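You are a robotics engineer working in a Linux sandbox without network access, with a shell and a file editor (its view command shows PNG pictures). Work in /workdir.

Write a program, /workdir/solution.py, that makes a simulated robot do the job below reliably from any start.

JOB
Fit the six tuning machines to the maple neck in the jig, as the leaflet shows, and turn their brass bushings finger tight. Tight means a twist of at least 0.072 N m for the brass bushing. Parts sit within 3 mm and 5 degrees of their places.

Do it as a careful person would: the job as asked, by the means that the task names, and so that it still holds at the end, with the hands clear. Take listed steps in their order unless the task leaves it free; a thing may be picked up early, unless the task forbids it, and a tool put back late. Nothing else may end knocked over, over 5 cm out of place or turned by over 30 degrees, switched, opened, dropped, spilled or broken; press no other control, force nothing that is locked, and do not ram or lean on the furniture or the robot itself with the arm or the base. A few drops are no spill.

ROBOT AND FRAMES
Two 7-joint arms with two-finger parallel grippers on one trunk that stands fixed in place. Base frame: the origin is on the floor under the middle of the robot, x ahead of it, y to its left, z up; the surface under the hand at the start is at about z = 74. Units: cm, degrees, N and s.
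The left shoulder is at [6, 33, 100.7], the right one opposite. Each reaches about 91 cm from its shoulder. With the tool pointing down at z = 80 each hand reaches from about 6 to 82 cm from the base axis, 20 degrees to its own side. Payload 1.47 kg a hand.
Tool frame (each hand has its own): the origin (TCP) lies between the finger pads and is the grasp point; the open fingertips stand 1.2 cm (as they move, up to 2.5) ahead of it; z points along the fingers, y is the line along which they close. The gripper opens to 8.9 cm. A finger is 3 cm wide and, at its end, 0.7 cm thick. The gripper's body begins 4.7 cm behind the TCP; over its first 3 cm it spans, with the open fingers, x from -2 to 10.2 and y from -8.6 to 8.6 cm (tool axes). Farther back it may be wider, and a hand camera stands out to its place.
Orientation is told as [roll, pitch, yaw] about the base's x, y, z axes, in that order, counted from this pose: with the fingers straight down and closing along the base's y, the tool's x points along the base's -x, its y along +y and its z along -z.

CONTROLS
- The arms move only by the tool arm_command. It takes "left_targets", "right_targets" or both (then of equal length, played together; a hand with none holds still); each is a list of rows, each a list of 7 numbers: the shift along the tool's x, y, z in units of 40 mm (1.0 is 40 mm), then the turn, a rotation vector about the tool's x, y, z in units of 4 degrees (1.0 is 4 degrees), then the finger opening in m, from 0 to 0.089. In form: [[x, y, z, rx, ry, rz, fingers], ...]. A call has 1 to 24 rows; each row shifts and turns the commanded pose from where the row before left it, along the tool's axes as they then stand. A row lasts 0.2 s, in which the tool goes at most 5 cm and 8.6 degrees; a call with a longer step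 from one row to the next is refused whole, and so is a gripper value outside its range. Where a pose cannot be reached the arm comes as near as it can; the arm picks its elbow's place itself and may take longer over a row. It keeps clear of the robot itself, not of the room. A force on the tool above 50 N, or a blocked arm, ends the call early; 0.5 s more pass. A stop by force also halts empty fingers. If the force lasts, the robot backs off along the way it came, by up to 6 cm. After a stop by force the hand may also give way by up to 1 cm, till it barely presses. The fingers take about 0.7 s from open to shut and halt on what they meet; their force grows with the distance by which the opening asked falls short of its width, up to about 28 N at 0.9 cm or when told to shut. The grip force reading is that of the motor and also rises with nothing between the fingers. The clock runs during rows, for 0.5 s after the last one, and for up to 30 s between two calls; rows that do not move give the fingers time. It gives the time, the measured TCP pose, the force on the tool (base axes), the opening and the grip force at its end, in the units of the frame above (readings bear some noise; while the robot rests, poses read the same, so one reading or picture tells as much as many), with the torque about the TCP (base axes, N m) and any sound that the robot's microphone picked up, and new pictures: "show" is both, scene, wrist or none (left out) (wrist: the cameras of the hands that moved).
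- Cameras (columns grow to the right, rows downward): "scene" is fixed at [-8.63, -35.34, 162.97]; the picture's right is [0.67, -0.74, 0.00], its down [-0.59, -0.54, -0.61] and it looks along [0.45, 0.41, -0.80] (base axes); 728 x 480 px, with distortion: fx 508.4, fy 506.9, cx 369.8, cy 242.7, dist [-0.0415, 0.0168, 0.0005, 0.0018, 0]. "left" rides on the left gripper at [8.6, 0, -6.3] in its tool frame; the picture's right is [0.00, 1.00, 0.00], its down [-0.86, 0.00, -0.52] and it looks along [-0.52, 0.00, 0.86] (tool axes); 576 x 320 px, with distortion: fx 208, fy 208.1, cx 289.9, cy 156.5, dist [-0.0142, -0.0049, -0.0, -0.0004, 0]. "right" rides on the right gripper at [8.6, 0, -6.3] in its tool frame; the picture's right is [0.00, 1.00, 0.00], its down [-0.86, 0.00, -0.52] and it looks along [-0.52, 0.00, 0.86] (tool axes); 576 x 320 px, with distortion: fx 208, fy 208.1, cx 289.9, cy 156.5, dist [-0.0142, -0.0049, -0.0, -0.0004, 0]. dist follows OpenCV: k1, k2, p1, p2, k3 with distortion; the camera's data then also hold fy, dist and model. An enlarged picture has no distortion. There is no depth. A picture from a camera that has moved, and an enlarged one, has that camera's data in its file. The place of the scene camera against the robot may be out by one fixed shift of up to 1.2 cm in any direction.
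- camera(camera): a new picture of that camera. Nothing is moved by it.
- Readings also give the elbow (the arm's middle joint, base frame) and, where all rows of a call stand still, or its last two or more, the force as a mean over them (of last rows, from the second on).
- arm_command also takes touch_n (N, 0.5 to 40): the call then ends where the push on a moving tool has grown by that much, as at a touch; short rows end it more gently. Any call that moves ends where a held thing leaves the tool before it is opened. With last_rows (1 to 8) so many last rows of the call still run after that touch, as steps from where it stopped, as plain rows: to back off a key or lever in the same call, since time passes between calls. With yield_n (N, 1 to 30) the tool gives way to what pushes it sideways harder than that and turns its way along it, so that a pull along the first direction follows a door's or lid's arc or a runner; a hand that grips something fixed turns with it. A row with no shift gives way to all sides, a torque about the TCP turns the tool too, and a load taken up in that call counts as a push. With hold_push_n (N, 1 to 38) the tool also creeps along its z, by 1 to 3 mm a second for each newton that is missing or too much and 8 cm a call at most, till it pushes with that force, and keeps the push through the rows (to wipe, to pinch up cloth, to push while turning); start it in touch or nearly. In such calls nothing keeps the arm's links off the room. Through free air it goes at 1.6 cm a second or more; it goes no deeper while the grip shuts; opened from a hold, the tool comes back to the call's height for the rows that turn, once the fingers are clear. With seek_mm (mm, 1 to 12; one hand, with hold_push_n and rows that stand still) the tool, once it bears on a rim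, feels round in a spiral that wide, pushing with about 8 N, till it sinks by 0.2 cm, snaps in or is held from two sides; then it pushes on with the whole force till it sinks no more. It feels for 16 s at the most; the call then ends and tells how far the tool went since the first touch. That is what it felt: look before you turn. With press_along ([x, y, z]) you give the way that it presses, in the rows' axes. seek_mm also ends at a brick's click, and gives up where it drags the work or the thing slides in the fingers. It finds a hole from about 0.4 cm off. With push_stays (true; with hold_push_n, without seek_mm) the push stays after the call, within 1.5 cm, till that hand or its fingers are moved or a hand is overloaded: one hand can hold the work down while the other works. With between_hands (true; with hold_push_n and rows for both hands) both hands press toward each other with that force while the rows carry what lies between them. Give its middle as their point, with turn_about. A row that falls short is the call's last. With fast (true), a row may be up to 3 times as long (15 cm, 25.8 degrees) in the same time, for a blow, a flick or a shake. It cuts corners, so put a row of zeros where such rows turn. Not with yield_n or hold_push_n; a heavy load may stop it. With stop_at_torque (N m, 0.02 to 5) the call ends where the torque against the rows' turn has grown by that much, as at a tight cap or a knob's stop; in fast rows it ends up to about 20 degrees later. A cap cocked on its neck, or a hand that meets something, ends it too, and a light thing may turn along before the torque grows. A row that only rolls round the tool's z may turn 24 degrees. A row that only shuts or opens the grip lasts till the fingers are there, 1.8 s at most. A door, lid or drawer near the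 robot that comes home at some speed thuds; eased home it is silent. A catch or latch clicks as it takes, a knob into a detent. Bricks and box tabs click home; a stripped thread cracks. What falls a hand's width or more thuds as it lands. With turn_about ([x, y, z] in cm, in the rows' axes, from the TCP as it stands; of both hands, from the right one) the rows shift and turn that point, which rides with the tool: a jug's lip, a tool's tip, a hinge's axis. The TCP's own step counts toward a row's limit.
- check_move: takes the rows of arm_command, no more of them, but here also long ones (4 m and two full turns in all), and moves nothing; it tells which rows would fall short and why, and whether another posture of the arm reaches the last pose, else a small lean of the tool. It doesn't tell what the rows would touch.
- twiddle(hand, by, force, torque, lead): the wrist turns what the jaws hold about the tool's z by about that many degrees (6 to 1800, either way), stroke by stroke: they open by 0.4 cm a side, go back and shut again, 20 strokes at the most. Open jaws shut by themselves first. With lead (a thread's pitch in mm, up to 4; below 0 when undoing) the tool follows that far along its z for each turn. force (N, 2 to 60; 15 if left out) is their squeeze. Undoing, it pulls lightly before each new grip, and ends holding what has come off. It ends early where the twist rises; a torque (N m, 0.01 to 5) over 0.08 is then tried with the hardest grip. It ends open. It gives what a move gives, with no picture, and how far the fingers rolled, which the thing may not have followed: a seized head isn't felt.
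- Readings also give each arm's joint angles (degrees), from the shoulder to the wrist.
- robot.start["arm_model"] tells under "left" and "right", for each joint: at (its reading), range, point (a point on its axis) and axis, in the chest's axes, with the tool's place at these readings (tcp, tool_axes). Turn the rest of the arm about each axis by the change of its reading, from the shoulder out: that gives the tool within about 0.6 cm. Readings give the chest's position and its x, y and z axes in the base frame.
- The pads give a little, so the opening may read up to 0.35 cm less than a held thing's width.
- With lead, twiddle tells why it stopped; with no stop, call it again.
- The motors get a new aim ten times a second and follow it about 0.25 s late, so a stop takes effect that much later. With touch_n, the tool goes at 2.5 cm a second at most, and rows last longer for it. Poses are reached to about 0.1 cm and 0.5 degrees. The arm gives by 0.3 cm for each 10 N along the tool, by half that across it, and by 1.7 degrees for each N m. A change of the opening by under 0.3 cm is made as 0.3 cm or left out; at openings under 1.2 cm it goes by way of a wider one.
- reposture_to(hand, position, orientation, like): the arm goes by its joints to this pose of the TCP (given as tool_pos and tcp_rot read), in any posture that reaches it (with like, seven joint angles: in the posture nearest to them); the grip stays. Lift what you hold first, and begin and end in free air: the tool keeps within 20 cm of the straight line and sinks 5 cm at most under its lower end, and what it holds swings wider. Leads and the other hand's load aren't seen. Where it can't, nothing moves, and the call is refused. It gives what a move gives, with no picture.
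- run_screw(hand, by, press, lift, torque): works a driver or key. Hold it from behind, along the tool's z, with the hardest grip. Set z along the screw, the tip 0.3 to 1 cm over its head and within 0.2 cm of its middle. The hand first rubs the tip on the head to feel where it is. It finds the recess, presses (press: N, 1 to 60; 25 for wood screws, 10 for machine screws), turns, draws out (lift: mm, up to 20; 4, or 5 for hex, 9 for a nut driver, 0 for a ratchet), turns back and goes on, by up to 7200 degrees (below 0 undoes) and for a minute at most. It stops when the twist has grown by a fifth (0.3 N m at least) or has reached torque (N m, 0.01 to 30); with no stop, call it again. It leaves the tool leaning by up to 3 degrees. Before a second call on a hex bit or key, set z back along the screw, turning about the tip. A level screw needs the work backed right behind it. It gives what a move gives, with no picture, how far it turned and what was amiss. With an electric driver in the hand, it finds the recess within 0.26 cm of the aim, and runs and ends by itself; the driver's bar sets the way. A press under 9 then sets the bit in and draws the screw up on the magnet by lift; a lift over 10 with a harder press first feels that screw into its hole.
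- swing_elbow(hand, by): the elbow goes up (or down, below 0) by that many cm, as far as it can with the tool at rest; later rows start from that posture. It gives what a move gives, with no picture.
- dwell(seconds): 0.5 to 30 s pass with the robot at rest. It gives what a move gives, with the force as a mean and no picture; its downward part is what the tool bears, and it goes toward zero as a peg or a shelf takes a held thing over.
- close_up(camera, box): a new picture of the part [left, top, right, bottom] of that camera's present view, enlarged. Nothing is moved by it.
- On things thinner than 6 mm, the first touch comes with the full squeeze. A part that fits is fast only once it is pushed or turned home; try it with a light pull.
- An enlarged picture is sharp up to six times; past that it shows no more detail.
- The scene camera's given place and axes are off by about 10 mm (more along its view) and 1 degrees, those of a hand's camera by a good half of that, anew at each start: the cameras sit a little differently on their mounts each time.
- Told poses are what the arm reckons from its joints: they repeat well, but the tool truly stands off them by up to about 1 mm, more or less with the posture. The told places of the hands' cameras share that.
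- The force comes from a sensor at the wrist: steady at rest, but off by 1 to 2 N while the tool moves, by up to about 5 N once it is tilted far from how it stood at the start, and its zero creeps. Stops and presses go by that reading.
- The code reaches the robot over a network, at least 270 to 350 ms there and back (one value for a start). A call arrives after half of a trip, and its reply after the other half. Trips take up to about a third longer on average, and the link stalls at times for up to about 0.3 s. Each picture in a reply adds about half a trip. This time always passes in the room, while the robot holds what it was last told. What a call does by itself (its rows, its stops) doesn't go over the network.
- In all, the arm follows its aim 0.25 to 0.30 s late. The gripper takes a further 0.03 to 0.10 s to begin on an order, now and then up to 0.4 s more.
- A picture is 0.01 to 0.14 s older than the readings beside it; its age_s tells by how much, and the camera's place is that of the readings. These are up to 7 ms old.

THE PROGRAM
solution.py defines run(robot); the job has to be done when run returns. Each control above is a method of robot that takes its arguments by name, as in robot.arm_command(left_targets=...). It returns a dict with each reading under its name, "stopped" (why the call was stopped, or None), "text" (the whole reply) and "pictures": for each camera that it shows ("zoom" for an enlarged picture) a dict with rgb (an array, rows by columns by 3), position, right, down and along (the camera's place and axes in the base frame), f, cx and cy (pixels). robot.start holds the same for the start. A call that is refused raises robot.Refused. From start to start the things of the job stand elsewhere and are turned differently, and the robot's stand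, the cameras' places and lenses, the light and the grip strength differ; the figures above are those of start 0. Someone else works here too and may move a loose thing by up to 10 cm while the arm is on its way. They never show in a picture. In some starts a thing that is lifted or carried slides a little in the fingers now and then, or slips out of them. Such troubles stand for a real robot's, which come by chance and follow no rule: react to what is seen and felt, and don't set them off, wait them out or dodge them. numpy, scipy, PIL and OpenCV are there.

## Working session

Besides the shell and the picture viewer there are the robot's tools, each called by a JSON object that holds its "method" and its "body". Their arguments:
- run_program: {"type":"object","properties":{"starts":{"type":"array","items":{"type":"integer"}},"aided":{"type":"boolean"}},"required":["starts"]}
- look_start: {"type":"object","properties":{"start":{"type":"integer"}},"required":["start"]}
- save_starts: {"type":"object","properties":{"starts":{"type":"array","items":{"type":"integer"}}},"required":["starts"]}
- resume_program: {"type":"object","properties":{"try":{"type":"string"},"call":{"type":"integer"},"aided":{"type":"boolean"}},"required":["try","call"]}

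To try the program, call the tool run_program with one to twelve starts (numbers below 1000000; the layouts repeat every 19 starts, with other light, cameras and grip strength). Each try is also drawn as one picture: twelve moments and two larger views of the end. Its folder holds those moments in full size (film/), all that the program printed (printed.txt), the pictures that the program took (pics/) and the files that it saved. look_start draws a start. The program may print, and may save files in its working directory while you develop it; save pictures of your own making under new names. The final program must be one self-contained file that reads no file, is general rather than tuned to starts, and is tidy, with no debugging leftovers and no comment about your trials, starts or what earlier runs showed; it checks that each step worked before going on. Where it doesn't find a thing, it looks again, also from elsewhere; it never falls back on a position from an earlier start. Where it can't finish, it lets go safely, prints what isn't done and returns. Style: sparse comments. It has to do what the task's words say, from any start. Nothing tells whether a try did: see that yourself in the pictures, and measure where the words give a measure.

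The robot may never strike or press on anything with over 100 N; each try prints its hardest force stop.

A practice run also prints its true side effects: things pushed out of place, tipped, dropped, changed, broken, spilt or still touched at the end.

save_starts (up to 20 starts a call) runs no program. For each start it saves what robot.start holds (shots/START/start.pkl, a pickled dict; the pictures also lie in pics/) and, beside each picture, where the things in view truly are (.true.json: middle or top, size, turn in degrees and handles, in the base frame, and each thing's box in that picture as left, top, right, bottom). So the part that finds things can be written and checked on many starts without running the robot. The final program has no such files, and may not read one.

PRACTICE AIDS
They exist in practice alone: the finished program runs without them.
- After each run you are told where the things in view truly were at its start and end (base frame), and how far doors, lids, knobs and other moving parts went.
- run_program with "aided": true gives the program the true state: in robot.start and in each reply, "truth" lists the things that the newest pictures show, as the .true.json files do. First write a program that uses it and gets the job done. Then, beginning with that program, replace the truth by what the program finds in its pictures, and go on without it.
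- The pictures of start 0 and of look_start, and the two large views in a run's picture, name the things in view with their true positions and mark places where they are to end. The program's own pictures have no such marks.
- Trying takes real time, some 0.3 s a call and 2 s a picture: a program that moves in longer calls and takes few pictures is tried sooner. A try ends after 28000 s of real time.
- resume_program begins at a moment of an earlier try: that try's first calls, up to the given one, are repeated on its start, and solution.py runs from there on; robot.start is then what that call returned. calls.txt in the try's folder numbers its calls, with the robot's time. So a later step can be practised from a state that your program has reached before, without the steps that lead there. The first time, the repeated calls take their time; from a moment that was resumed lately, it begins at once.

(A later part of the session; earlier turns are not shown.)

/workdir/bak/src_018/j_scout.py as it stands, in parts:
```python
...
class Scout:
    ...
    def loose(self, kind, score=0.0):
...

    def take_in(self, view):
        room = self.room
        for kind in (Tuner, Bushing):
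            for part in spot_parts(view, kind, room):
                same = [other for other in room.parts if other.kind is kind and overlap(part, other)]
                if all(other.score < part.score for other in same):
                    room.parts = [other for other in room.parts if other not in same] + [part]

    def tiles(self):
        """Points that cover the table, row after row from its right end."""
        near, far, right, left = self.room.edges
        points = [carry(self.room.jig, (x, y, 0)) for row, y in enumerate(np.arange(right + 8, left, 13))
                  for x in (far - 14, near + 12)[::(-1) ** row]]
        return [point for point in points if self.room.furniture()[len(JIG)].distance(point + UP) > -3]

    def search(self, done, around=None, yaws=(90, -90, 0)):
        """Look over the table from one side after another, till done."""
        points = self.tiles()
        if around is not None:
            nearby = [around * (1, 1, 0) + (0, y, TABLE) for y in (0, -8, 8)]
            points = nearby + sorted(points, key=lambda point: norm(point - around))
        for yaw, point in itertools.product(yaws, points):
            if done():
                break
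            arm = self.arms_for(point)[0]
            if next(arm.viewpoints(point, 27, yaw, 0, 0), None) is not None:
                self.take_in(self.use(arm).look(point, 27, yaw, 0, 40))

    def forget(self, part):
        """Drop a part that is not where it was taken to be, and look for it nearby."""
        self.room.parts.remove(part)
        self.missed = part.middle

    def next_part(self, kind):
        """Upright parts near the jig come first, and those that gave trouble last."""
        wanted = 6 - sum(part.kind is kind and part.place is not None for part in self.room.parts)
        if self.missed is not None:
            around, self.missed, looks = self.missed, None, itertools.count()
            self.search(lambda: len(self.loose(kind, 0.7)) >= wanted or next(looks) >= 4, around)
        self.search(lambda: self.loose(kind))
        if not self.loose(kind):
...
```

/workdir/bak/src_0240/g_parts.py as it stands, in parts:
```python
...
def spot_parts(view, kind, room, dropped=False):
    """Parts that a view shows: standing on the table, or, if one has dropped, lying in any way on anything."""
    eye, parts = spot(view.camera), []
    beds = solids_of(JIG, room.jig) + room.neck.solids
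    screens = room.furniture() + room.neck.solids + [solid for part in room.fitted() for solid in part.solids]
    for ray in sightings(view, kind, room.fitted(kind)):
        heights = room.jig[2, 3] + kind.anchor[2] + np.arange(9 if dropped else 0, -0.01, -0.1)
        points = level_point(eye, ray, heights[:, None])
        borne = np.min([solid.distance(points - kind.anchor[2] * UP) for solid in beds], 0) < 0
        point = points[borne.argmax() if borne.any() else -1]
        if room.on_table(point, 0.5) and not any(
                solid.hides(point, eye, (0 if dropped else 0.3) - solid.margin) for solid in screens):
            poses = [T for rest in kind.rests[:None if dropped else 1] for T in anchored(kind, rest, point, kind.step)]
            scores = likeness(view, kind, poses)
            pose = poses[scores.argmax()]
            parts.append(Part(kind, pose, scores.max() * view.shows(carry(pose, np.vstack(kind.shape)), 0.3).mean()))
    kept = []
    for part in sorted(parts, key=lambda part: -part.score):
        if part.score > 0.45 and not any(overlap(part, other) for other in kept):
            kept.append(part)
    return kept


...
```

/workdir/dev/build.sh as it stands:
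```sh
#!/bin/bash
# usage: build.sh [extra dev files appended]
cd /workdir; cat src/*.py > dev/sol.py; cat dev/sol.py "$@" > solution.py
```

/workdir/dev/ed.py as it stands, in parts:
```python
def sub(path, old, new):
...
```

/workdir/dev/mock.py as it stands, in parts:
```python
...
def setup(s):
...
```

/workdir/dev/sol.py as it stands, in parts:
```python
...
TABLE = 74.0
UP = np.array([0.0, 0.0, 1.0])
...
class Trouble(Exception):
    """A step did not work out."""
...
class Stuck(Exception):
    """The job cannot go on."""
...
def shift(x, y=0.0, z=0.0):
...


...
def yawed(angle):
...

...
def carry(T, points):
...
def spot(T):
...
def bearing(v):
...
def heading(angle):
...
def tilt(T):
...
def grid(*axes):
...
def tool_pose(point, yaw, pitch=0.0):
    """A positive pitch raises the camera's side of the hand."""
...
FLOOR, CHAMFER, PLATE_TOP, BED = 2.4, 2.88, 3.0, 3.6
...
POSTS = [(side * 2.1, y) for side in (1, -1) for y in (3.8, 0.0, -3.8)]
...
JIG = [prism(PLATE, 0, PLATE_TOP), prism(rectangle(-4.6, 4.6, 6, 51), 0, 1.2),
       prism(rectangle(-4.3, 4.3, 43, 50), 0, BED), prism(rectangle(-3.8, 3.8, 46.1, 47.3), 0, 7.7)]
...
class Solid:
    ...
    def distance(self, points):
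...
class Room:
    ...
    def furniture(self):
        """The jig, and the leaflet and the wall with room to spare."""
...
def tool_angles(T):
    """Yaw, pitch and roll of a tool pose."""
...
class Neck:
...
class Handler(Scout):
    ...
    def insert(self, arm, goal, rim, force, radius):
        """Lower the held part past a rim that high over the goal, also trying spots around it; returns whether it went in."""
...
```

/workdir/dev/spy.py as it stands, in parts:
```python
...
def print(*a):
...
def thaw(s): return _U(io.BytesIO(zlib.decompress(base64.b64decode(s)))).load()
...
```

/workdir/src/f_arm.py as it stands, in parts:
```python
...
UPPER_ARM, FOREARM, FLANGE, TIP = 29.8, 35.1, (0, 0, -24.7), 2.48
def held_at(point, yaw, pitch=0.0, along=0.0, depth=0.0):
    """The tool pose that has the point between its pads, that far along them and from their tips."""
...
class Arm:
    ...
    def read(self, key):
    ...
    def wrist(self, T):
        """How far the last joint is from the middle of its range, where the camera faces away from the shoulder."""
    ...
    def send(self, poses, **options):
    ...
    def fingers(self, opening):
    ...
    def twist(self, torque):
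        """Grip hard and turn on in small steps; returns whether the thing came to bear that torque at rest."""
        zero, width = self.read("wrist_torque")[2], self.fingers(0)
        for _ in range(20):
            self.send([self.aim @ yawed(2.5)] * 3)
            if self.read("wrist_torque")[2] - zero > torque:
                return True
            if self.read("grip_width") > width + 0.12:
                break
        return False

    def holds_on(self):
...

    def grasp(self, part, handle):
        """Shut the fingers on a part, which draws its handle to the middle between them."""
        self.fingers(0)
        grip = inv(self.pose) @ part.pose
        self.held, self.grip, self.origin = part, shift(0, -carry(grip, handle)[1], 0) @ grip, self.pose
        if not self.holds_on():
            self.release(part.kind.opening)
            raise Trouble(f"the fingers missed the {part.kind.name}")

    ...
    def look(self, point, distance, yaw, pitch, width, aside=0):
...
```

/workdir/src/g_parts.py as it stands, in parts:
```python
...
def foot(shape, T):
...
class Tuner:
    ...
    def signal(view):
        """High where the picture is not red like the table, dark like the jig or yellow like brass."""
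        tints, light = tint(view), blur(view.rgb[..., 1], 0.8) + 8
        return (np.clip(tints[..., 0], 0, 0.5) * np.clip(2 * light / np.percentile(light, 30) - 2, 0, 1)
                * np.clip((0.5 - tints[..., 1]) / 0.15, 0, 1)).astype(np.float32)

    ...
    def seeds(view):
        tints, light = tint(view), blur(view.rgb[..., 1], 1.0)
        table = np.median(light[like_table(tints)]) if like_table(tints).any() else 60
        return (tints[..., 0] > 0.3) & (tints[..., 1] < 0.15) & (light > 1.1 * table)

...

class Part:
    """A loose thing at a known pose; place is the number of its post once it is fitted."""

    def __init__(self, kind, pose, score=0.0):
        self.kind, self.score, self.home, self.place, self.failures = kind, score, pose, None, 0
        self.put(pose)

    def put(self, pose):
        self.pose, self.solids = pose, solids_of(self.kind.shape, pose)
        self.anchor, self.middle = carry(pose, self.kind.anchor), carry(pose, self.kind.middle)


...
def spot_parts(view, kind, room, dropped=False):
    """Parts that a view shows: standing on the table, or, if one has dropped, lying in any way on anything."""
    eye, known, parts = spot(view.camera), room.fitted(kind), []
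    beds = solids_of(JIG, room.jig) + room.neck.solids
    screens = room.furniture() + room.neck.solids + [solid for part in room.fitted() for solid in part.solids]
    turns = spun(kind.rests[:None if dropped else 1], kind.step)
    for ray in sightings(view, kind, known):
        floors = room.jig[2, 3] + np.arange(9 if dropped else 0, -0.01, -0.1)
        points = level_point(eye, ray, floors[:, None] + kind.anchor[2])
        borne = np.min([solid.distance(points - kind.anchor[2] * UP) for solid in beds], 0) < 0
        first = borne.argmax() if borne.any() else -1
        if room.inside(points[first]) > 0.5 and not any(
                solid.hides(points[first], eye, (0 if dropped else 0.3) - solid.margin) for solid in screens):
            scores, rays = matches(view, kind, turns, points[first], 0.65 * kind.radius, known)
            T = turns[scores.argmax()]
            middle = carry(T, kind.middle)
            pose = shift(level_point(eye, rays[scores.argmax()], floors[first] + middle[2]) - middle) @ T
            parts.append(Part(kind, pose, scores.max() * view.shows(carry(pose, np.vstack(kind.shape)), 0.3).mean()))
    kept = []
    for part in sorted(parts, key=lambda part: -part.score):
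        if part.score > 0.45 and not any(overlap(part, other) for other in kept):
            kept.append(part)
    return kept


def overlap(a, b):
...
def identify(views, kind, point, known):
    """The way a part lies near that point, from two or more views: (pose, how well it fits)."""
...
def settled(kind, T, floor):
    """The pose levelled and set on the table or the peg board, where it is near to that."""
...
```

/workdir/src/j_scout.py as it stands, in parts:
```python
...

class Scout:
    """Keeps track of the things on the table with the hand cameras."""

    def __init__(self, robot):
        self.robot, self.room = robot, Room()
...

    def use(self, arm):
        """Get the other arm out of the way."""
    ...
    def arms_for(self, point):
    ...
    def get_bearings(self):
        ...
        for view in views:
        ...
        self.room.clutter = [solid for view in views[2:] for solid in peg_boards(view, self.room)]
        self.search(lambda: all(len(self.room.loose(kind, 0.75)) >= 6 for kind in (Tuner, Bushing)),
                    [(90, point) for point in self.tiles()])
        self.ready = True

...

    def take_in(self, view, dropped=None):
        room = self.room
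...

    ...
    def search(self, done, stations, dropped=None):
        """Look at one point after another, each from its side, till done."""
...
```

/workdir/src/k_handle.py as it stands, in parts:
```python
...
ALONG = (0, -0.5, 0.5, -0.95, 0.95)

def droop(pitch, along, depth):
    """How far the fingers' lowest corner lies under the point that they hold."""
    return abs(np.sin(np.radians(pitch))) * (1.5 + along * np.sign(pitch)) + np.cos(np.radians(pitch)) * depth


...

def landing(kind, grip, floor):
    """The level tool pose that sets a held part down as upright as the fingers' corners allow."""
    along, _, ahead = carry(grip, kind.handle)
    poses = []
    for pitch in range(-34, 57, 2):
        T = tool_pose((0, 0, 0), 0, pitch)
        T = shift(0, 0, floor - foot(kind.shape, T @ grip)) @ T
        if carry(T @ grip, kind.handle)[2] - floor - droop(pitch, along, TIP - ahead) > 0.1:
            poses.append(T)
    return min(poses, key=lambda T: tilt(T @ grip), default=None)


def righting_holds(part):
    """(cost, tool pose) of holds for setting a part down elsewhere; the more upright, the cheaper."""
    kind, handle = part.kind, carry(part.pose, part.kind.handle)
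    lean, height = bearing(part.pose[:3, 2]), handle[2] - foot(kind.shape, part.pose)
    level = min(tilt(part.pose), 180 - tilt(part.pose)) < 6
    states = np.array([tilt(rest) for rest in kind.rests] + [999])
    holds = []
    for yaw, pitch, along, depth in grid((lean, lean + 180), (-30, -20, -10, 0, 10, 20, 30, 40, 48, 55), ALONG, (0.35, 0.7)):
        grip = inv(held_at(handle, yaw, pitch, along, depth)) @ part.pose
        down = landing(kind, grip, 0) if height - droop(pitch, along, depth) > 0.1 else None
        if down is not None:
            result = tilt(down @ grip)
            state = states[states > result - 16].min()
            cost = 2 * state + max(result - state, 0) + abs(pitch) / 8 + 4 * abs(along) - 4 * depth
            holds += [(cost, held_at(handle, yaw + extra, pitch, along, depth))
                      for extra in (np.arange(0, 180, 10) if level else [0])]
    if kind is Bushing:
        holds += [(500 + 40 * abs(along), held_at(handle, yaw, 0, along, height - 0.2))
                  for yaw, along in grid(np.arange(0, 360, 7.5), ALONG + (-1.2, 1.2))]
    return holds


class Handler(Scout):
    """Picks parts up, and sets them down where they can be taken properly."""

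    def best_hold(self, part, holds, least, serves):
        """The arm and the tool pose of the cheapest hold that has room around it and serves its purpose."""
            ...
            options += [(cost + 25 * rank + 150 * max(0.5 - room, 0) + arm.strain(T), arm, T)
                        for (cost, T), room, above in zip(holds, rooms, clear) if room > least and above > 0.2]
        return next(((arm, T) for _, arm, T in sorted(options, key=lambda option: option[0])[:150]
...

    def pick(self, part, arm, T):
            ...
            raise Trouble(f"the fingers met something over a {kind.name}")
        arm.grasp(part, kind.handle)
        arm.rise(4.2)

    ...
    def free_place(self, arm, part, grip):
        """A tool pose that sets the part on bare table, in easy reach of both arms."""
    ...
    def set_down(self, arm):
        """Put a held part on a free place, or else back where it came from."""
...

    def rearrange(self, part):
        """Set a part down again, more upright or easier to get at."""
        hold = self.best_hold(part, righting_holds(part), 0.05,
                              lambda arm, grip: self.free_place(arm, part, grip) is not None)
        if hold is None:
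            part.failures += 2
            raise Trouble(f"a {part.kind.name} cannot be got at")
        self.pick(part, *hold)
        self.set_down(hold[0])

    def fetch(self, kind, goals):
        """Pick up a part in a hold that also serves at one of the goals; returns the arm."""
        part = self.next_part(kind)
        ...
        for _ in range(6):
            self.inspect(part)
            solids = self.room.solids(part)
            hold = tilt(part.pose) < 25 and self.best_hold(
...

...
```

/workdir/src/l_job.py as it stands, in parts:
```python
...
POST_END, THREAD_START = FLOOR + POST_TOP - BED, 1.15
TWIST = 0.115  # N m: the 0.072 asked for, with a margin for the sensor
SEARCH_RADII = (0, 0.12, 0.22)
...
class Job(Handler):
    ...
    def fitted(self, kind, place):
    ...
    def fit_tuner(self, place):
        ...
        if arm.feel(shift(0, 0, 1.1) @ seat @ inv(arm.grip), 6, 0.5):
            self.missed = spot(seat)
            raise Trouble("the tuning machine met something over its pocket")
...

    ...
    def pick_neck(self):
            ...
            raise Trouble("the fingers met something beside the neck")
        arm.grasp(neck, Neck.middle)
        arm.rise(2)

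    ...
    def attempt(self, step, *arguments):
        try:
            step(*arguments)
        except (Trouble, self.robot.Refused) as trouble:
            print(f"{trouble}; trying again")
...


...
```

```bash
cd /workdir && cat dev/ed.py dev/t16.py && python - <<'E'
import sys; sys.path.insert(0,'dev')
from ed import sub
sub('src/g_parts.py','''or yellow like brass."""''','''or yellow like wood and brass."""''')
sub('src/g_parts.py','np.clip((0.5 - tints[..., 1]) / 0.15, 0, 1)','np.clip((0.16 - tints[..., 1]) / 0.08, 0, 1)')
sub('src/g_parts.py','(tints[..., 1] < 0.15) & (light > 1.1 * table)','(tints[..., 1] < 0.095) & (light > 1.1 * table)')
E
dev/build.sh; cd dev;  (python t19.py 027_start196 > /tmp/o1 &  python t19.py 028_start197 027_start200 > /tmp/o2; wait); cat /tmp/o1 /tmp/o2 | grep '@'; (python t17.py 024_start190 025_start198 026_start193 027_start196 028_start197 > /tmp/o1 & python t17.py 024_start191 025_start207 026_start217 027_start200 028_start208 > /tmp/o2; wait); cat /tmp/o1 /tmp/o2
```

```text
def sub(path, old, new):
    path='/workdir/src/'+path if not path.startswith('/') else path
    s=open(path).read(); assert s.count(old)==1, (path, s.count(old), old); open(path,'w').write(s.replace(old,new))
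# regression: identify and spot_parts on logged views
from show import *
np.set_printoptions(suppress=True,precision=2,linewidth=200)
for run in sys.argv[1:]:
    P,F=read(run); t0=time.time(); out=[]
    for f in F:
        if f['fit']=='identify':
            views=[P[n]['view'] for n in f['views']]
            line=[l for l in open(f'/workdir/runs/{run}/log.txt') if 'identify' in l and str(f['views']) in l][0]
            kind=Bushing if 'bushing' in line else Tuner
            t=time.time(); Q,s=identify(views,kind,carry(f['P'],kind.middle)+(0.4,-0.3,0),[])
            out.append('%s%d %.2f>%.2f d%.2f t%.0f>%.0f %.0fs'%(kind.name[0],f['views'][0],f['share'],s,norm(carry(Q,kind.middle)-carry(f['P'],kind.middle)) if s else -1,tilt(f['P']),tilt(Q) if s else -1,time.time()-t))
    print(run,' | '.join(out))
027_start196 38 4s F0.60@[38, -12, 78] t0
027_start196 39 2s F0.57@[45, -7, 78] t0 F0.50@[39, 1, 77] t104
027_start196 40 1s F0.71@[40, -2, 78] t0
027_start196 44 2s T0.68@[44, -9, 78] t0
027_start196 47 3s T0.82@[44, -9, 78] t0
027_start196 57 1s T0.73@[45, -31, 75] t0
027_start196 59 1s F0.52@[48, -11, 78] t0
027_start196 74 1s F0.58@[37, -12, 78] t90
027_start196 76 1s F0.54@[37, -1, 78] t90
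027_start196 77 4s F0.53@[40, -2, 79] t104 F0.46@[40, 3, 76] t0
027_start196 81 1s T0.62@[44, -31, 75] t105
027_start196 83 3s F0.58@[51, -3, 79] t104
027_start196 87 1s F0.55@[38, -3, 78] t0
027_start196 89 1s F0.47@[43, 1, 77] t104
027_start196 99 4s F0.65@[38, -9, 78] t0
027_start196 104 1s F0.50@[55, -14, 75] t0
027_start196 105 1s T0.63@[45, -31, 75] t0
027_start196 107 4s F0.63@[48, -7, 78] t0 F0.58@[51, -3, 79] t104
028_start197 63 1s F0.48@[59, 1, 76] t90
028_start197 65 1s T0.63@[63, -15, 76] t104
028_start197 75 1s F0.72@[61, -13, 76] t135
027_start200 38 6s T0.92@[52, -12, 76] t90 T0.71@[68, -20, 75] t0
027_start200 39 5s T0.90@[52, -13, 76] t90 T0.73@[46, 10, 75] t0
027_start200 49 3s T0.92@[68, -20, 75] t0
027_start200 59 5s T0.90@[35, -35, 75] t0 T0.88@[47, -27, 75] t0
027_start200 63 4s T0.92@[45, -18, 75] t0 F0.46@[42, -4, 77] t90
027_start200 73 4s T0.93@[66, -21, 75] t0 F0.47@[42, -4, 77] t90
027_start200 84 3s T0.71@[44, -17, 75] t0
024_start190 3s b0.87/0.2 b0.90/0.1 b0.85/0.1 b0.94/0.0 b0.90/0.1 t0.80/0.1 t0.87/0.2 t0.88/0.0 t0.88/0.2 t0.92/0.0 t0.84/0.1 BAD [[], []]
025_start198 5s b0.95/0.0 b0.95/0.0 b0.97/0.1 b0.94/0.1 b0.95/0.0 b0.95/0.1 t0.91/0.1 t0.91/0.2 t0.94/0.1 t0.93/0.1 t0.93/0.1 t0.94/0.0 BAD [[], []]
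026_start193 5s b0.92/0.2 b0.48/0.3 b0.78/0.2 b0.95/0.2 b0.94/0.2 t0.95/0.2 t0.93/0.2 t0.91/0.3 t0.91/0.2 t0.91/0.3 t0.90/0.3 BAD [[(19.0, 0.54, 2.4), (22.0, 0.47, 11.8)], []]
027_start196 5s b0.96/0.6 b0.93/0.1 b0.93/0.1 t0.81/0.1 t0.92/0.0 t0.88/0.1 t0.90/0.1 t0.55/0.3 t0.91/0.1 BAD [[], []]
028_start197 4s b0.86/0.2 b0.82/0.1 b0.94/0.1 b0.89/0.2 b0.94/0.2 b0.92/0.1 t0.67/0.1 t0.84/0.2 t0.88/0.4 t0.87/0.2 t0.90/0.2 t0.90/0.3 BAD [[(21.0, 0.58, 8.2)], []]
024_start191 4s b0.86/0.1 b0.92/0.1 b0.87/0.0 b0.74/0.1 t0.92/0.2 t0.89/0.1 t0.92/0.1 t0.91/0.1 t0.91/0.1 t0.52/0.3 BAD [[(32.0, 0.48, 43.4)], []]
025_start207 4s b0.90/0.3 b0.93/0.7 b0.93/0.1 b0.93/0.0 b0.91/0.1 t0.86/0.1 t0.87/0.2 t0.88/0.1 t0.90/0.2 t0.63/0.2 t0.71/0.2 BAD [[(21.0, 0.51, 6.9)], []]
026_start217 5s b0.94/0.0 b0.93/0.0 b0.94/0.1 b0.93/0.0 b0.93/0.1 t0.90/0.2 t0.92/0.2 t0.93/0.1 t0.92/0.1 t0.91/0.0 t0.84/0.2 BAD [[], []]
027_start200 4s b0.89/0.1 b0.90/0.1 b0.93/0.1 b0.95/0.0 b0.92/0.1 t0.92/0.0 t0.68/0.2 t0.81/0.0 t0.91/0.1 t0.94/0.1 t0.92/0.0 BAD [[(18.0, 0.54, 3.1), (24.0, 0.5, 3.2)], []]
028_start208 4s b0.90/0.2 b0.95/0.2 b0.58/0.0 t0.87/0.1 t0.89/0.1 t0.89/0.1 t0.93/0.2 t0.93/0.2 t0.72/0.2 BAD [[(21.0, 0.48, 7.0)], []]Traceback (most recent call last):
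  File "<stdin>", line 3, in <module>
  File "/workdir/dev/ed.py", line 3, in sub
    s=open(path).read(); assert s.count(old)==1, (path, s.count(old), old); open(path,'w').write(s.replace(old,new))
      ~~~~^^^^^^
FileNotFoundError: [Errno 2] No such file or directory: '/workdir/src/src/g_parts.py'
```

```bash
cd /workdir && python - <<'E'
import sys; sys.path.insert(0,'dev')
from ed import sub
sub('g_parts.py','''or yellow like brass."""''','''or yellow like wood and brass."""''')
sub('g_parts.py','np.clip((0.5 - tints[..., 1]) / 0.15, 0, 1)','np.clip((0.16 - tints[..., 1]) / 0.08, 0, 1)')
sub('g_parts.py','(tints[..., 1] < 0.15) & (light > 1.1 * table)','(tints[..., 1] < 0.095) & (light > 1.1 * table)')
E
dev/build.sh; cd dev;  (python t19.py 027_start196 > /tmp/o1 &  python t19.py 028_start197 027_start200 > /tmp/o2; wait); cat /tmp/o1 /tmp/o2 | grep '@'; (python t17.py 024_start190 025_start198 026_start193 027_start196 028_start197 > /tmp/o1 & python t17.py 024_start191 025_start207 026_start217 027_start200 028_start208 > /tmp/o2; wait); cat /tmp/o1 /tmp/o2
```

```text
027_start196 39 3s F0.68@[45, 10, 76] t0
027_start196 40 1s F0.72@[38, -1, 78] t105
027_start196 41 3s F0.61@[46, 10, 76] t0
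027_start196 44 3s T0.81@[44, -9, 78] t0
027_start196 45 1s F0.58@[40, 14, 76] t0
027_start196 47 4s T0.89@[44, -9, 78] t0
027_start196 57 1s T0.73@[45, -31, 75] t0
027_start196 59 3s F0.68@[48, -13, 79] t104 F0.61@[47, 2, 77] t104
027_start196 68 1s F0.52@[46, 7, 77] t90
027_start196 74 1s F0.71@[36, -13, 79] t90
027_start196 76 1s F0.58@[37, -1, 78] t90
027_start196 77 1s F0.63@[39, 0, 79] t135
027_start196 81 1s T0.62@[44, -31, 75] t105
027_start196 83 3s F0.66@[51, -2, 79] t104 F0.55@[39, -1, 78] t0
027_start196 99 3s F0.70@[38, -11, 78] t105 F0.58@[38, -8, 78] t105
027_start196 104 1s F0.50@[55, -14, 75] t0
027_start196 105 2s T0.63@[45, -31, 75] t0 F0.62@[44, 9, 76] t90
027_start196 107 5s F0.67@[51, -2, 79] t104 F0.63@[49, -6, 78] t90 F0.60@[48, 4, 77] t90 F0.56@[41, -1, 78] t90
028_start197 63 1s F0.48@[59, 1, 76] t90
028_start197 65 1s T0.63@[63, -15, 76] t104
028_start197 75 1s F0.72@[61, -13, 76] t135
027_start200 38 7s T0.92@[52, -12, 76] t90 T0.71@[68, -20, 75] t0
027_start200 39 5s T0.90@[52, -13, 76] t90 T0.73@[46, 10, 75] t0
027_start200 49 3s T0.92@[68, -20, 75] t0
027_start200 59 5s T0.90@[35, -35, 75] t0 T0.88@[47, -27, 75] t0
027_start200 63 3s T0.92@[45, -18, 75] t0
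027_start200 73 3s T0.93@[66, -21, 75] t0
027_start200 84 3s T0.80@[44, -17, 75] t0
024_start190 3s b0.87/0.2 b0.90/0.1 b0.85/0.1 b0.94/0.0 b0.90/0.1 t0.82/0.1 t0.87/0.2 t0.88/0.0 t0.88/0.2 t0.92/0.0 t0.84/0.1 BAD [[], []]
025_start198 5s b0.95/0.0 b0.95/0.0 b0.97/0.1 b0.94/0.1 b0.95/0.0 b0.95/0.1 t0.91/0.1 t0.91/0.2 t0.94/0.1 t0.92/0.1 t0.93/0.1 t0.94/0.0 BAD [[], []]
026_start193 5s b0.92/0.2 b0.48/0.3 b0.78/0.2 b0.95/0.2 b0.94/0.2 t0.95/0.2 t0.93/0.2 t0.90/0.3 t0.91/0.2 t0.92/0.3 t0.90/0.3 BAD [[(19.0, 0.54, 2.4)], []]
027_start196 5s b0.96/0.6 b0.93/0.1 b0.93/0.1 t0.81/0.1 t0.92/0.0 t0.88/0.1 t0.90/0.1 t0.55/0.3 t0.91/0.1 BAD [[], []]
028_start197 4s b0.86/0.2 b0.82/0.1 b0.94/0.1 b0.89/0.2 b0.94/0.2 b0.92/0.1 t0.67/0.1 t0.84/0.2 t0.88/0.4 t0.87/0.2 t0.90/0.2 t0.90/0.3 BAD [[(21.0, 0.58, 8.2)], []]
024_start191 4s b0.86/0.1 b0.92/0.1 b0.87/0.0 b0.74/0.1 t0.92/0.2 t0.89/0.1 t0.92/0.1 t0.91/0.1 t0.91/0.1 t0.52/0.3 BAD [[(32.0, 0.48, 43.4)], []]
025_start207 4s b0.90/0.3 b0.93/0.7 b0.93/0.1 b0.93/0.0 b0.91/0.1 t0.86/0.1 t0.87/0.2 t0.88/0.1 t0.90/0.2 t0.63/0.2 t0.71/0.2 BAD [[(21.0, 0.51, 6.9)], []]
026_start217 5s b0.94/0.0 b0.93/0.0 b0.94/0.1 b0.93/0.0 b0.93/0.1 t0.90/0.2 t0.92/0.2 t0.93/0.1 t0.92/0.1 t0.91/0.0 t0.84/0.2 BAD [[], []]
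027_start200 4s b0.89/0.1 b0.90/0.1 b0.93/0.1 b0.95/0.0 b0.92/0.1 t0.92/0.0 t0.68/0.2 t0.81/0.0 t0.91/0.1 t0.94/0.1 t0.92/0.0 BAD [[(18.0, 0.54, 3.1), (24.0, 0.6, 3.3)], []]
028_start208 4s b0.90/0.2 b0.95/0.2 b0.58/0.0 t0.87/0.1 t0.89/0.1 t0.89/0.1 t0.93/0.2 t0.93/0.2 t0.72/0.2 BAD [[(21.0, 0.48, 7.0)], []]
```

```bash
cd /workdir && python - <<'E'
import sys,re; sys.path.insert(0,'dev')
from ed import sub
s=open('src/j_scout.py').read()
a=s.index('    def take_in(self'); 
s=s[:a]+'''    def take_in(self, view):
        room = self.room
        for kind in (Tuner, Bushing):
            for part in spot_parts(view, kind, room):
                same = [other for other in room.loose(kind) if overlap(part, other)]
                if all(other.score < part.score for other in same):
                    room.parts = [other for other in room.parts if other not in same] + [part]

    def tiles(self):
        """Points that cover the table, row after row from its right end."""
        near, far, right, left = self.room.edges
        points = [carry(self.room.jig, (x, y, 0)) for row, y in enumerate(np.arange(right + 8, left, 13))
                  for x in (far - 14, near + 12)[::(-1) ** row]]
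        return [point for point in points if self.room.furniture()[len(JIG)].distance(point + UP) > -3]

    def glances(self, stations):
        """Views of one point after another, each from its side."""
        for yaw, point in stations:
            with contextlib.suppress(NoWay):
                yield self.use(self.arms_for(point)[0]).look(point, 27, yaw, 0, 40)

    def hunt(self, kind, stations):
        """Look for one more part, which may lie in any way on anything; returns whether one turned up."""
        room, guesses, tried = self.room, [], []
        count = len(room.loose(kind, SURE))

        def follow_up(bar):
            for part in sorted(guesses, key=lambda part: -part.score):
                if part.score > bar and not any(overlap(part, other) for other in tried + room.loose(kind, SURE)):
                    tried.append(part)
                    with contextlib.suppress(NoWay):
                        if self.inspect(part) and len(room.loose(kind, SURE)) > count:
                            return True
            return False

        for view in self.glances(stations):
            guesses += spot_parts(view, kind, room, dropped=True)
            if follow_up(SURE):
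                return True
        return follow_up(0)

    def forget(self, part):
        """Give up a part that is not where it was taken to be; it is looked for nearby before the next step."""
        self.room.parts.remove(part)
        self.missed = part.kind, part.middle

    def find_missed(self):
        if self.missed:
            (kind, point), self.missed = self.missed, None
            point = point * (1, 1, 0) + TABLE * UP
            self.hunt(kind, [(yaw, point + 4 * heading(yaw)) for yaw in (90, 0, -90, 180)])

    def next_part(self, kind):
        """Parts on the jig come first, then upright ones near to it, and those that gave trouble last."""
        room = self.room
        points = [spot(room.jig)] + self.tiles()
        if not room.loose(kind) and not any(self.hunt(kind, [(yaw, point) for point in points])
                                            for yaw in (90, -90, 0, 180)):
            raise Stuck(f"no more {kind.name} is to be found")
        return min(room.loose(kind), key=lambda part: (
            part.middle[2] < room.jig[2, 3] + FLOOR + 0.3 or part.failures > 3, part.score < SURE, part.failures // 2,
            tilt(part.pose) > 20, norm(part.middle - spot(room.jig))))

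    def inspect(self, part):
        """See from two sides how a part lies, and in doubt from two more; returns whether it is there."""
        room, arm, kind = self.room, self.use(self.arms_for(part.middle)[0]), part.kind
        away = bearing(part.middle - arm.shoulder) + 180
        side = np.sign(arm.wrist(arm.aim)) or 1
        for angles in ((130, 50), (-25, -105)):
            views = [arm.look(part.middle, 19, away + side * angle, 0, 14) for angle in angles]
            pose, share = identify(views, kind, part.middle, room.fitted(kind))
            if not 0.4 < share < 0.7:
                break
        if share < 0.65:
            return False
        part.put(settled(kind, pose, arm.jig[2, 3]))
        part.score = INSPECTED
        room.parts = [part] + [other for other in room.parts if other is not part and (other.place is not None or not (
            norm(other.anchor - part.anchor) < 0.8 if other.score == INSPECTED else overlap(part, other)))]
        for view in views:
            self.take_in(view)
        return True

    def confirm(self, part):
        if not self.inspect(part):
            self.forget(part)
            raise Trouble(f"a {part.kind.name} is not where it was")


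'''
s=s.replace('''        self.search(lambda: all(len(self.room.loose(kind, 0.75)) >= 6 for kind in (Tuner, Bushing)),
                    [(90, point) for point in self.tiles()])
''','''        for view in self.glances((90, point) for point in self.tiles()):
            self.take_in(view)
            if all(len(self.room.loose(kind, SURE)) >= len(POSTS) for kind in (Tuner, Bushing)):
                break
''')
s=s.replace('''class Scout:''','''SURE, INSPECTED = 0.72, 2.0  # scores of parts


class Scout:''')
open('src/j_scout.py','w').write(s)

sub('g_parts.py','''    eye, known, parts = spot(view.camera), room.fitted(kind), []
''','''    eye, parts = spot(view.camera), []
    known = room.fitted(kind) + (room.loose(kind, SURE) if dropped else [])
''')
sub('j_scout.py','''SURE, INSPECTED = 0.72, 2.0  # scores of parts


''','')
sub('g_parts.py','''class Part:
    """A loose thing at a known pose; place is the number of its post once it is fitted."""
''','''SURE, INSPECTED = 0.72, 2.0


class Part:
    """A thing at a known pose; score says how surely it was seen, place is the number of its post once it is fitted."""
''')

# holds
sub('k_handle.py','''def droop(pitch, along, depth):
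    """How far the fingers' lowest corner lies under the point that they hold."""
    return abs(np.sin(np.radians(pitch))) * (1.5 + along * np.sign(pitch)) + np.cos(np.radians(pitch)) * depth
''','''def above(T, floor):
    """Whether the corners of the fingertips stay clear of that level."""
    return carry(T, [(-1.5, 0, TIP), (1.5, 0, TIP)])[:, 2].min() > floor + 0.1
''')
s=open('src/k_handle.py').read()
a=s.index('def landing('); b=s.index('class Handler')
s=s[:a]+'''def landing(kind, grip, floor):
    """The level tool pose that sets a held part down as upright and as low as the fingers allow."""
    poses = [tool_pose((0, 0, 0), 0, pitch) for pitch in range(-34, 57, 2)]
    poses = [shift(0, 0, floor - foot(kind.shape, T @ grip)) @ T for T in poses]
    return min((T for T in poses if above(T, floor)), default=None,
               key=lambda T: tilt(T @ grip) + 5 * carry(T @ grip, kind.middle)[2])


def righting_holds(part):
    """(cost, tool pose) of holds for setting a part down elsewhere; the more upright, the cheaper."""
    kind, handle = part.kind, carry(part.pose, part.kind.handle)
    lean, floor = bearing(part.pose[:3, 2]), foot(kind.shape, part.pose)
    level = min(tilt(part.pose), 180 - tilt(part.pose)) < 6
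    states = np.array([tilt(rest) for rest in kind.rests] + [999])
    holds = []
    for yaw, pitch, along, depth in grid((lean, lean + 180), (*range(-30, 41, 10), 48, 55), ALONG + (-1.25, 1.25),
                                         (0.35, 0.7)):
        T = held_at(handle, yaw, pitch, along, depth)
        grip = inv(T) @ part.pose
        down = landing(kind, grip, 0) if above(T, floor) else None
        if down is not None:
            result = tilt(down @ grip)
            state = states[states > result - 16].min()
            cost = 2 * state + max(result - state, 0) + abs(pitch) / 8 + 6 * along ** 4 - 4 * depth
            holds += [(cost, held_at(handle, yaw + extra, pitch, along, depth))
                      for extra in (np.arange(0, 180, 10) if level else [0])]
    if kind is Bushing:
        holds += [(500 + 40 * abs(along), held_at(handle, yaw, 0, along, handle[2] - floor - 0.2))
                  for yaw, along in grid(np.arange(0, 360, 7.5), ALONG + (-1.25, 1.25))]
    elif abs(tilt(part.pose) - 90) < 35:
        holds += [(500 + 40 * abs(along) + abs(pitch), held_at(part.anchor, lean + yaw, pitch, along, depth))
                  for yaw, pitch, along, depth in grid((-90, 90), (0, -15, 15, 30), ALONG, (0.4, 0))]
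    return holds


'''+s[b:]
s=s.replace('''for (cost, T), room, above in zip(holds, rooms, clear) if room > least and above > 0.2]''','''for (cost, T), room, height in zip(holds, rooms, clear) if room > least and height > 0.2]''')
s=s.replace("        arm.grasp(part, kind.handle)\n","        arm.grasp(part, T)\n")
s=s.replace('''    def rearrange(self, part):
        """Set a part down again, more upright or easier to get at."""
        hold = self.best_hold(part, righting_holds(part), 0.05,
                              lambda arm, grip: self.free_place(arm, part, grip) is not None)
        if hold is None:
            part.failures += 2
            raise Trouble(f"a {part.kind.name} cannot be got at")
        self.pick(part, *hold)
        self.set_down(hold[0])
''','''    def rearrange(self, part):
        """Set a part down again, more upright or easier to get at; failing that, one of its neighbours."""
        for other in sorted(self.room.loose(), key=lambda other: norm(other.middle - part.middle)):
            if other is part or norm(other.middle - part.middle) < 7 and self.inspect(other):
                hold = self.best_hold(other, righting_holds(other), 0.05,
                                      lambda arm, grip: self.free_place(arm, other, grip) is not None)
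                if hold:
                    self.pick(other, *hold)
                    return self.set_down(hold[0])
        part.failures += 2
        raise Trouble(f"a {part.kind.name} cannot be got at")
''')
s=s.replace("            self.inspect(part)\n            solids","            self.confirm(part)\n            solids")
open('src/k_handle.py','w').write(s)

sub('f_arm.py','''    def grasp(self, part, handle):
        """Shut the fingers on a part, which draws its handle to the middle between them."""
        self.fingers(0)
        grip = inv(self.pose) @ part.pose
        self.held, self.grip, self.origin = part, shift(0, -carry(grip, handle)[1], 0) @ grip, self.pose
''','''    def grasp(self, part, T):
        """Shut the fingers on a part that they were to hold at T; they draw it to the middle between them."""
        self.fingers(0)
        centring = shift(0, -carry(inv(self.pose) @ T, (0, 0, 1.5))[1], 0)
        self.held, self.grip, self.origin = part, centring @ inv(self.pose) @ part.pose, self.pose
''')
sub('f_arm.py','''        zero, width = self.read("wrist_torque")[2], self.fingers(0)
        for _ in range(20):
            self.send([self.aim @ yawed(2.5)] * 3)
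            if self.read("wrist_torque")[2] - zero > torque:
                return True
            if self.read("grip_width") > width + 0.12:
                break
        return False
''','''        zero, width, felt = self.read("wrist_torque")[2], self.fingers(0), [0, 0]
        while len(felt) < 22 and self.read("grip_width") < width + 0.14:
            self.send([self.aim @ yawed(2.5)] * 3)
            felt.append(self.read("wrist_torque")[2] - zero)
            if np.median(felt[-3:]) > torque:
                return True
        return False
''')
sub('l_job.py','TWIST = 0.115','TWIST = 0.105')
sub('l_job.py','''            self.inspect(part)
''','''            self.confirm(part)
''')
sub('l_job.py','arm.grasp(neck, Neck.middle)','arm.grasp(neck, pose @ hold)')
sub('l_job.py','self.missed = spot(seat)','self.missed = Tuner, spot(seat)')
sub('l_job.py','''        try:
            step(*arguments)''','''        try:
            self.find_missed()
            step(*arguments)''')
E
dev/build.sh; cat dev/t8.py; cat dev/mock.py | head -60
```

```text
import sys; sys.path.insert(0,'/workdir/dev')
from mock import *
import time
exec(open('/workdir/dev/spy.py').read().split('import io,base64,zlib')[1].split('STOP_AT=None')[0].join(['import io,base64,zlib','']))
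m,job=setup(8)
st=thaw(open('/workdir/runs/017_start8/state_229.txt').read())
job.room=st['room']
for a in job.arms: a.room=job.room; a.jig=job.room.jig
for p in job.room.loose(Bushing):
    t=time.time(); solids=job.room.solids(p)
    goals=job.room.jig@shift(*POSTS[0],BED)@shift(0,0,THREAD_START+0.4)@np.array([yawed(a) for a in range(0,360,15)])
    h=job.best_hold(p,fitting_holds(p),0.2,lambda arm,grip:arm.fits(goals@inv(grip),2.3,solids))
    print(p.middle.round(1), h and (h[0].name,spot(h[1]).round(2),tool_angles(h[1]).round()),time.time()-t)
p=job.room.loose(Bushing)[0]
for k in range(4):
  for kind in (Bushing,Tuner):
   for rest in kind.rests[k::4]:
    p=Part(kind,shift(40,-20,74.2)@yawed(30)@rest)
    t=time.time(); h=job.best_hold(p,righting_holds(p),0.05,lambda arm,grip:job.free_place(arm,p,grip) is not None)
    if h:
        g=inv(h[1])@p.pose; D=job.free_place(h[0],p,g)
        print(kind.name,'%.0f'%tilt(p.pose),h[0].name,tool_angles(h[1]).round(),carry(g,kind.handle).round(2),'->',tool_angles(D).round(),'%.0f'%tilt(D@g),'%.1f s'%(time.time()-t))
    else: print(kind.name,tilt(p.pose),None)
print(job.sweep(job.right,carry(job.room.jig,(2.1,3.8,5.5))))
from layouts import *
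class Mock:
    class Refused(Exception): pass
    def __init__(self,s):
        self.start=pickle.load(open(f'/workdir/shots/{s}/start.pkl','rb')); self.r={k:v for k,v in self.start.items() if k!='pictures'}
        self.T={}
        for h in ('left','right'):
            T=shift(self.r[h+'_tool_pos']); T[:3,:3]=Rotation.from_euler('xyz',self.r[h+'_tcp_rot'],degrees=True).as_matrix(); self.T[h]=T@FINGERS_DOWN
        self.rows=0; self.calls=0; self.job=None
    def sync(self):
        for h in self.T:
            self.r[h+'_tool_pos']=spot(self.T[h]).tolist(); self.r[h+'_tcp_rot']=tool_angles(self.T[h])[::-1].tolist()
            if self.job:
                a=getattr(self.job,h); j=list(self.r[h+'_joint angles']); ang=bearing(a.forearm(self.T[h])[1]@self.T[h][:3,:3]); old=a.side*j[6]
                self.r[h+'_joint angles']=[0,0,0,120,0,60,a.side*(old+wrap(ang-old))]
        return dict(self.r,stopped=None)
    def arm_command(self,**k):
        self.calls+=1
        for h in self.T:
            for r in k.get(h+'_targets',[]):
                assert norm(r[:3])*4<=5 and norm(r[3:6])*4<=8.6,r
                self.T[h]=self.T[h]@shift(np.array(r[:3])*4)@turn(np.array(r[3:6])*4); self.r[h+'_grip_width']=r[6]*100; self.rows+=1; self.sync()
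        return self.sync()
    def reposture_to(self,hand,position,orientation,like):
        self.T[hand]=tool_pose(position,orientation[2],orientation[1]); self.r[hand+'_joint angles']=like; return self.sync()
def setup(s):
    m=Mock(s); job=Job(m); m.job=job; job.room.jig,views=job.find_the_jig()
    for v in views: v.eye.table=table_colour(v,job.room.jig)
    job.map_room(views); return m,job
if __name__=='__main__':
  Arm.snap=lambda self,*a,**k:None
  for s in range(19):
    m,job=setup(s); t=time.time(); out=[]
    for arm in job.arms: arm.opening=2.2; arm.park()
    for arm in job.arms:
        job.use(arm); mid=carry(job.room.jig,(0,0,PLATE_TOP))
        for yaw,pitch,aside in ((0, 14, -12), (90, 22, 0), (90, -12, 11), (-90, -8, 0), (-90, 14, -11), (-40, 5, 11)):
            try: arm.look(mid,22,yaw*arm.side,pitch,30,aside*arm.side); a=tool_angles(arm.pose); out.append('%d/%d/%d'%(a[0],a[1],norm(spot(arm.pose@arm.eye.mount)-mid)))
            except Trouble as e: out.append(str(e))
        arm.look(carry(job.room.jig, (-2, 28 * arm.side + 10, 0)), 40, 0, 12, 200); out.append('|')
    print(s,spot(job.room.jig)[:2].round(),*out,m.rows,'%.1f'%(time.time()-t))
```

```bash
cd /workdir/dev && cat > t8.py <<'E'
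import sys; sys.path.insert(0,'/workdir/dev')
from mock import *
import time
exec(open('/workdir/dev/spy.py').read().split('import io,base64,zlib')[1].split('STOP_AT=None')[0].join(['import io,base64,zlib','']))
m,job=setup(10)
st=thaw(open('/workdir/runs/027_start200/state_313.txt').read())
job.room=st['room']
for a in job.arms: a.room=job.room; a.jig=job.room.jig
def tryit(p):
    t=time.time(); h=job.best_hold(p,righting_holds(p),0.05,lambda arm,grip:job.free_place(arm,p,grip) is not None)
    if h:
        g=inv(h[1])@p.pose; D=job.free_place(h[0],p,g)
        return ' '.join(map(str,(h[0].name[0],tool_angles(h[1]).round(),carry(g,p.kind.handle).round(2),'->',tool_angles(D).round(),'t%.0f'%tilt(D@g),'%.1f s'%(time.time()-t))))
    return 'NONE %.1f'%(time.time()-t)
for p in job.room.loose(Tuner): print(p.middle.round(1),tilt(p.pose),tryit(p))
job.room.parts=job.room.fitted()
for kind in (Bushing,Tuner):
   for rest in kind.rests:
    for xy,yaw in(((44,-24),30),((60,-24),200)):
     p=Part(kind,shift(*xy,74.03)@yawed(yaw)@rest)
     print(kind.name[0],'%.0f'%tilt(p.pose),xy,tryit(p))
E
python t8.py
```

```text
[ 51.5 -12.2  76.3] 106.02113428946198 r [-66.   0.   0.] [ 0.4  -1.4   6.22] -> [-56.  56.   0.] t99 0.3 s
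[41.6 -3.7 76.7] 90.0 r [-10. -20.   0.] [-0.5  -0.    2.13] -> [-59.  56.   0.] t14 1.1 s
b 0 (44, -24) r [180.   0.   0.] [-0.5  -0.    1.78] -> [-54.   0.   0.] t0 3.0 s
b 0 (60, -24) r [-60.   0.   0.] [ 0.   -0.    1.78] -> [-54.   0.   0.] t0 3.3 s
b 180 (44, -24) r [-160.    0.    0.] [-0.95  0.    2.13] -> [-54.  56.  -0.] t124 1.4 s
b 180 (60, -24) r [-60.   0.   0.] [-0.95 -0.    2.13] -> [-54.  56.  -0.] t124 1.5 s
b 71 (44, -24) r [120.   0.   0.] [-1.25  0.    2.13] -> [-54.  56.  -0.] t15 0.9 s
b 71 (60, -24) r [-70.   0.   0.] [-0.95  0.    2.13] -> [-54.  56.  -0.] t15 0.8 s
b 109 (44, -24) r [120.   0.   0.] [-1.25 -0.    2.13] -> [-54.  56.  -0.] t53 0.9 s
b 109 (60, -24) r [-70.   0.   0.] [-0.95  0.    2.13] -> [-54.  56.  -0.] t53 0.8 s
t 0 (44, -24) r [-60.   0.   0.] [ 0.   -0.    1.78] -> [-54.   0.   0.] t0 8.2 s
t 0 (60, -24) r [-60.   0.   0.] [0.   0.   1.78] -> [-54.   0.   0.] t0 7.5 s
t 90 (44, -24) r [-150.  -30.    0.] [-0.5   0.    2.13] -> [-56.  56.   0.] t4 1.0 s
t 90 (60, -24) r [-160.    0.    0.] [0.5  0.   1.78] -> [-54. -34.  -0.] t56 0.8 s
t 90 (44, -24) r [-60.   0.   0.] [-3.21 -2.38  2.87] -> [-39.  -6.   0.] t90 0.6 s
t 90 (60, -24) r [-160.  -20.    0.] [0.   0.   2.13] -> [-57.  56.   0.] t14 0.9 s
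t 90 (44, -24) r [120. -20.   0.] [ 0.   -0.    2.13] -> [-54.  56.  -0.] t14 0.8 s
t 90 (60, -24) r [-70. -20.  -0.] [0.   0.   2.13] -> [-54.  56.  -0.] t14 0.8 s
t 104 (44, -24) r [-60.   0.   0.] [1.25 0.   2.13] -> [-54. -34.  -0.] t70 0.2 s
t 104 (60, -24) r [-70.   0.   0.] [-1.25 -0.    2.13] -> [-54.  56.  -0.] t48 0.4 s
t 105 (44, -24) r [-161.    0.    0.] [-0.95  0.    2.13] -> [-56.  56.   0.] t49 0.4 s
t 105 (60, -24) r [-171.    0.    0.] [ 0.95 -0.    2.13] -> [-54. -34.  -0.] t71 0.3 s
t 105 (44, -24) r [-69.   0.   0.] [-3.23 -2.32  3.01] -> [-56.  56.   0.] t98 0.4 s
t 105 (60, -24) r [-169.    0.    0.] [-0.95 -0.    2.13] -> [109.  56.   0.] t49 0.4 s
t 135 (44, -24) r [-60.   0.   0.] [-1.25  0.    2.13] -> [-71.  56.  -0.] t79 0.7 s
t 135 (60, -24) r [-70.  10.   0.] [1.25 0.   2.13] -> [-54. -34.  -0.] t91 0.6 s
```

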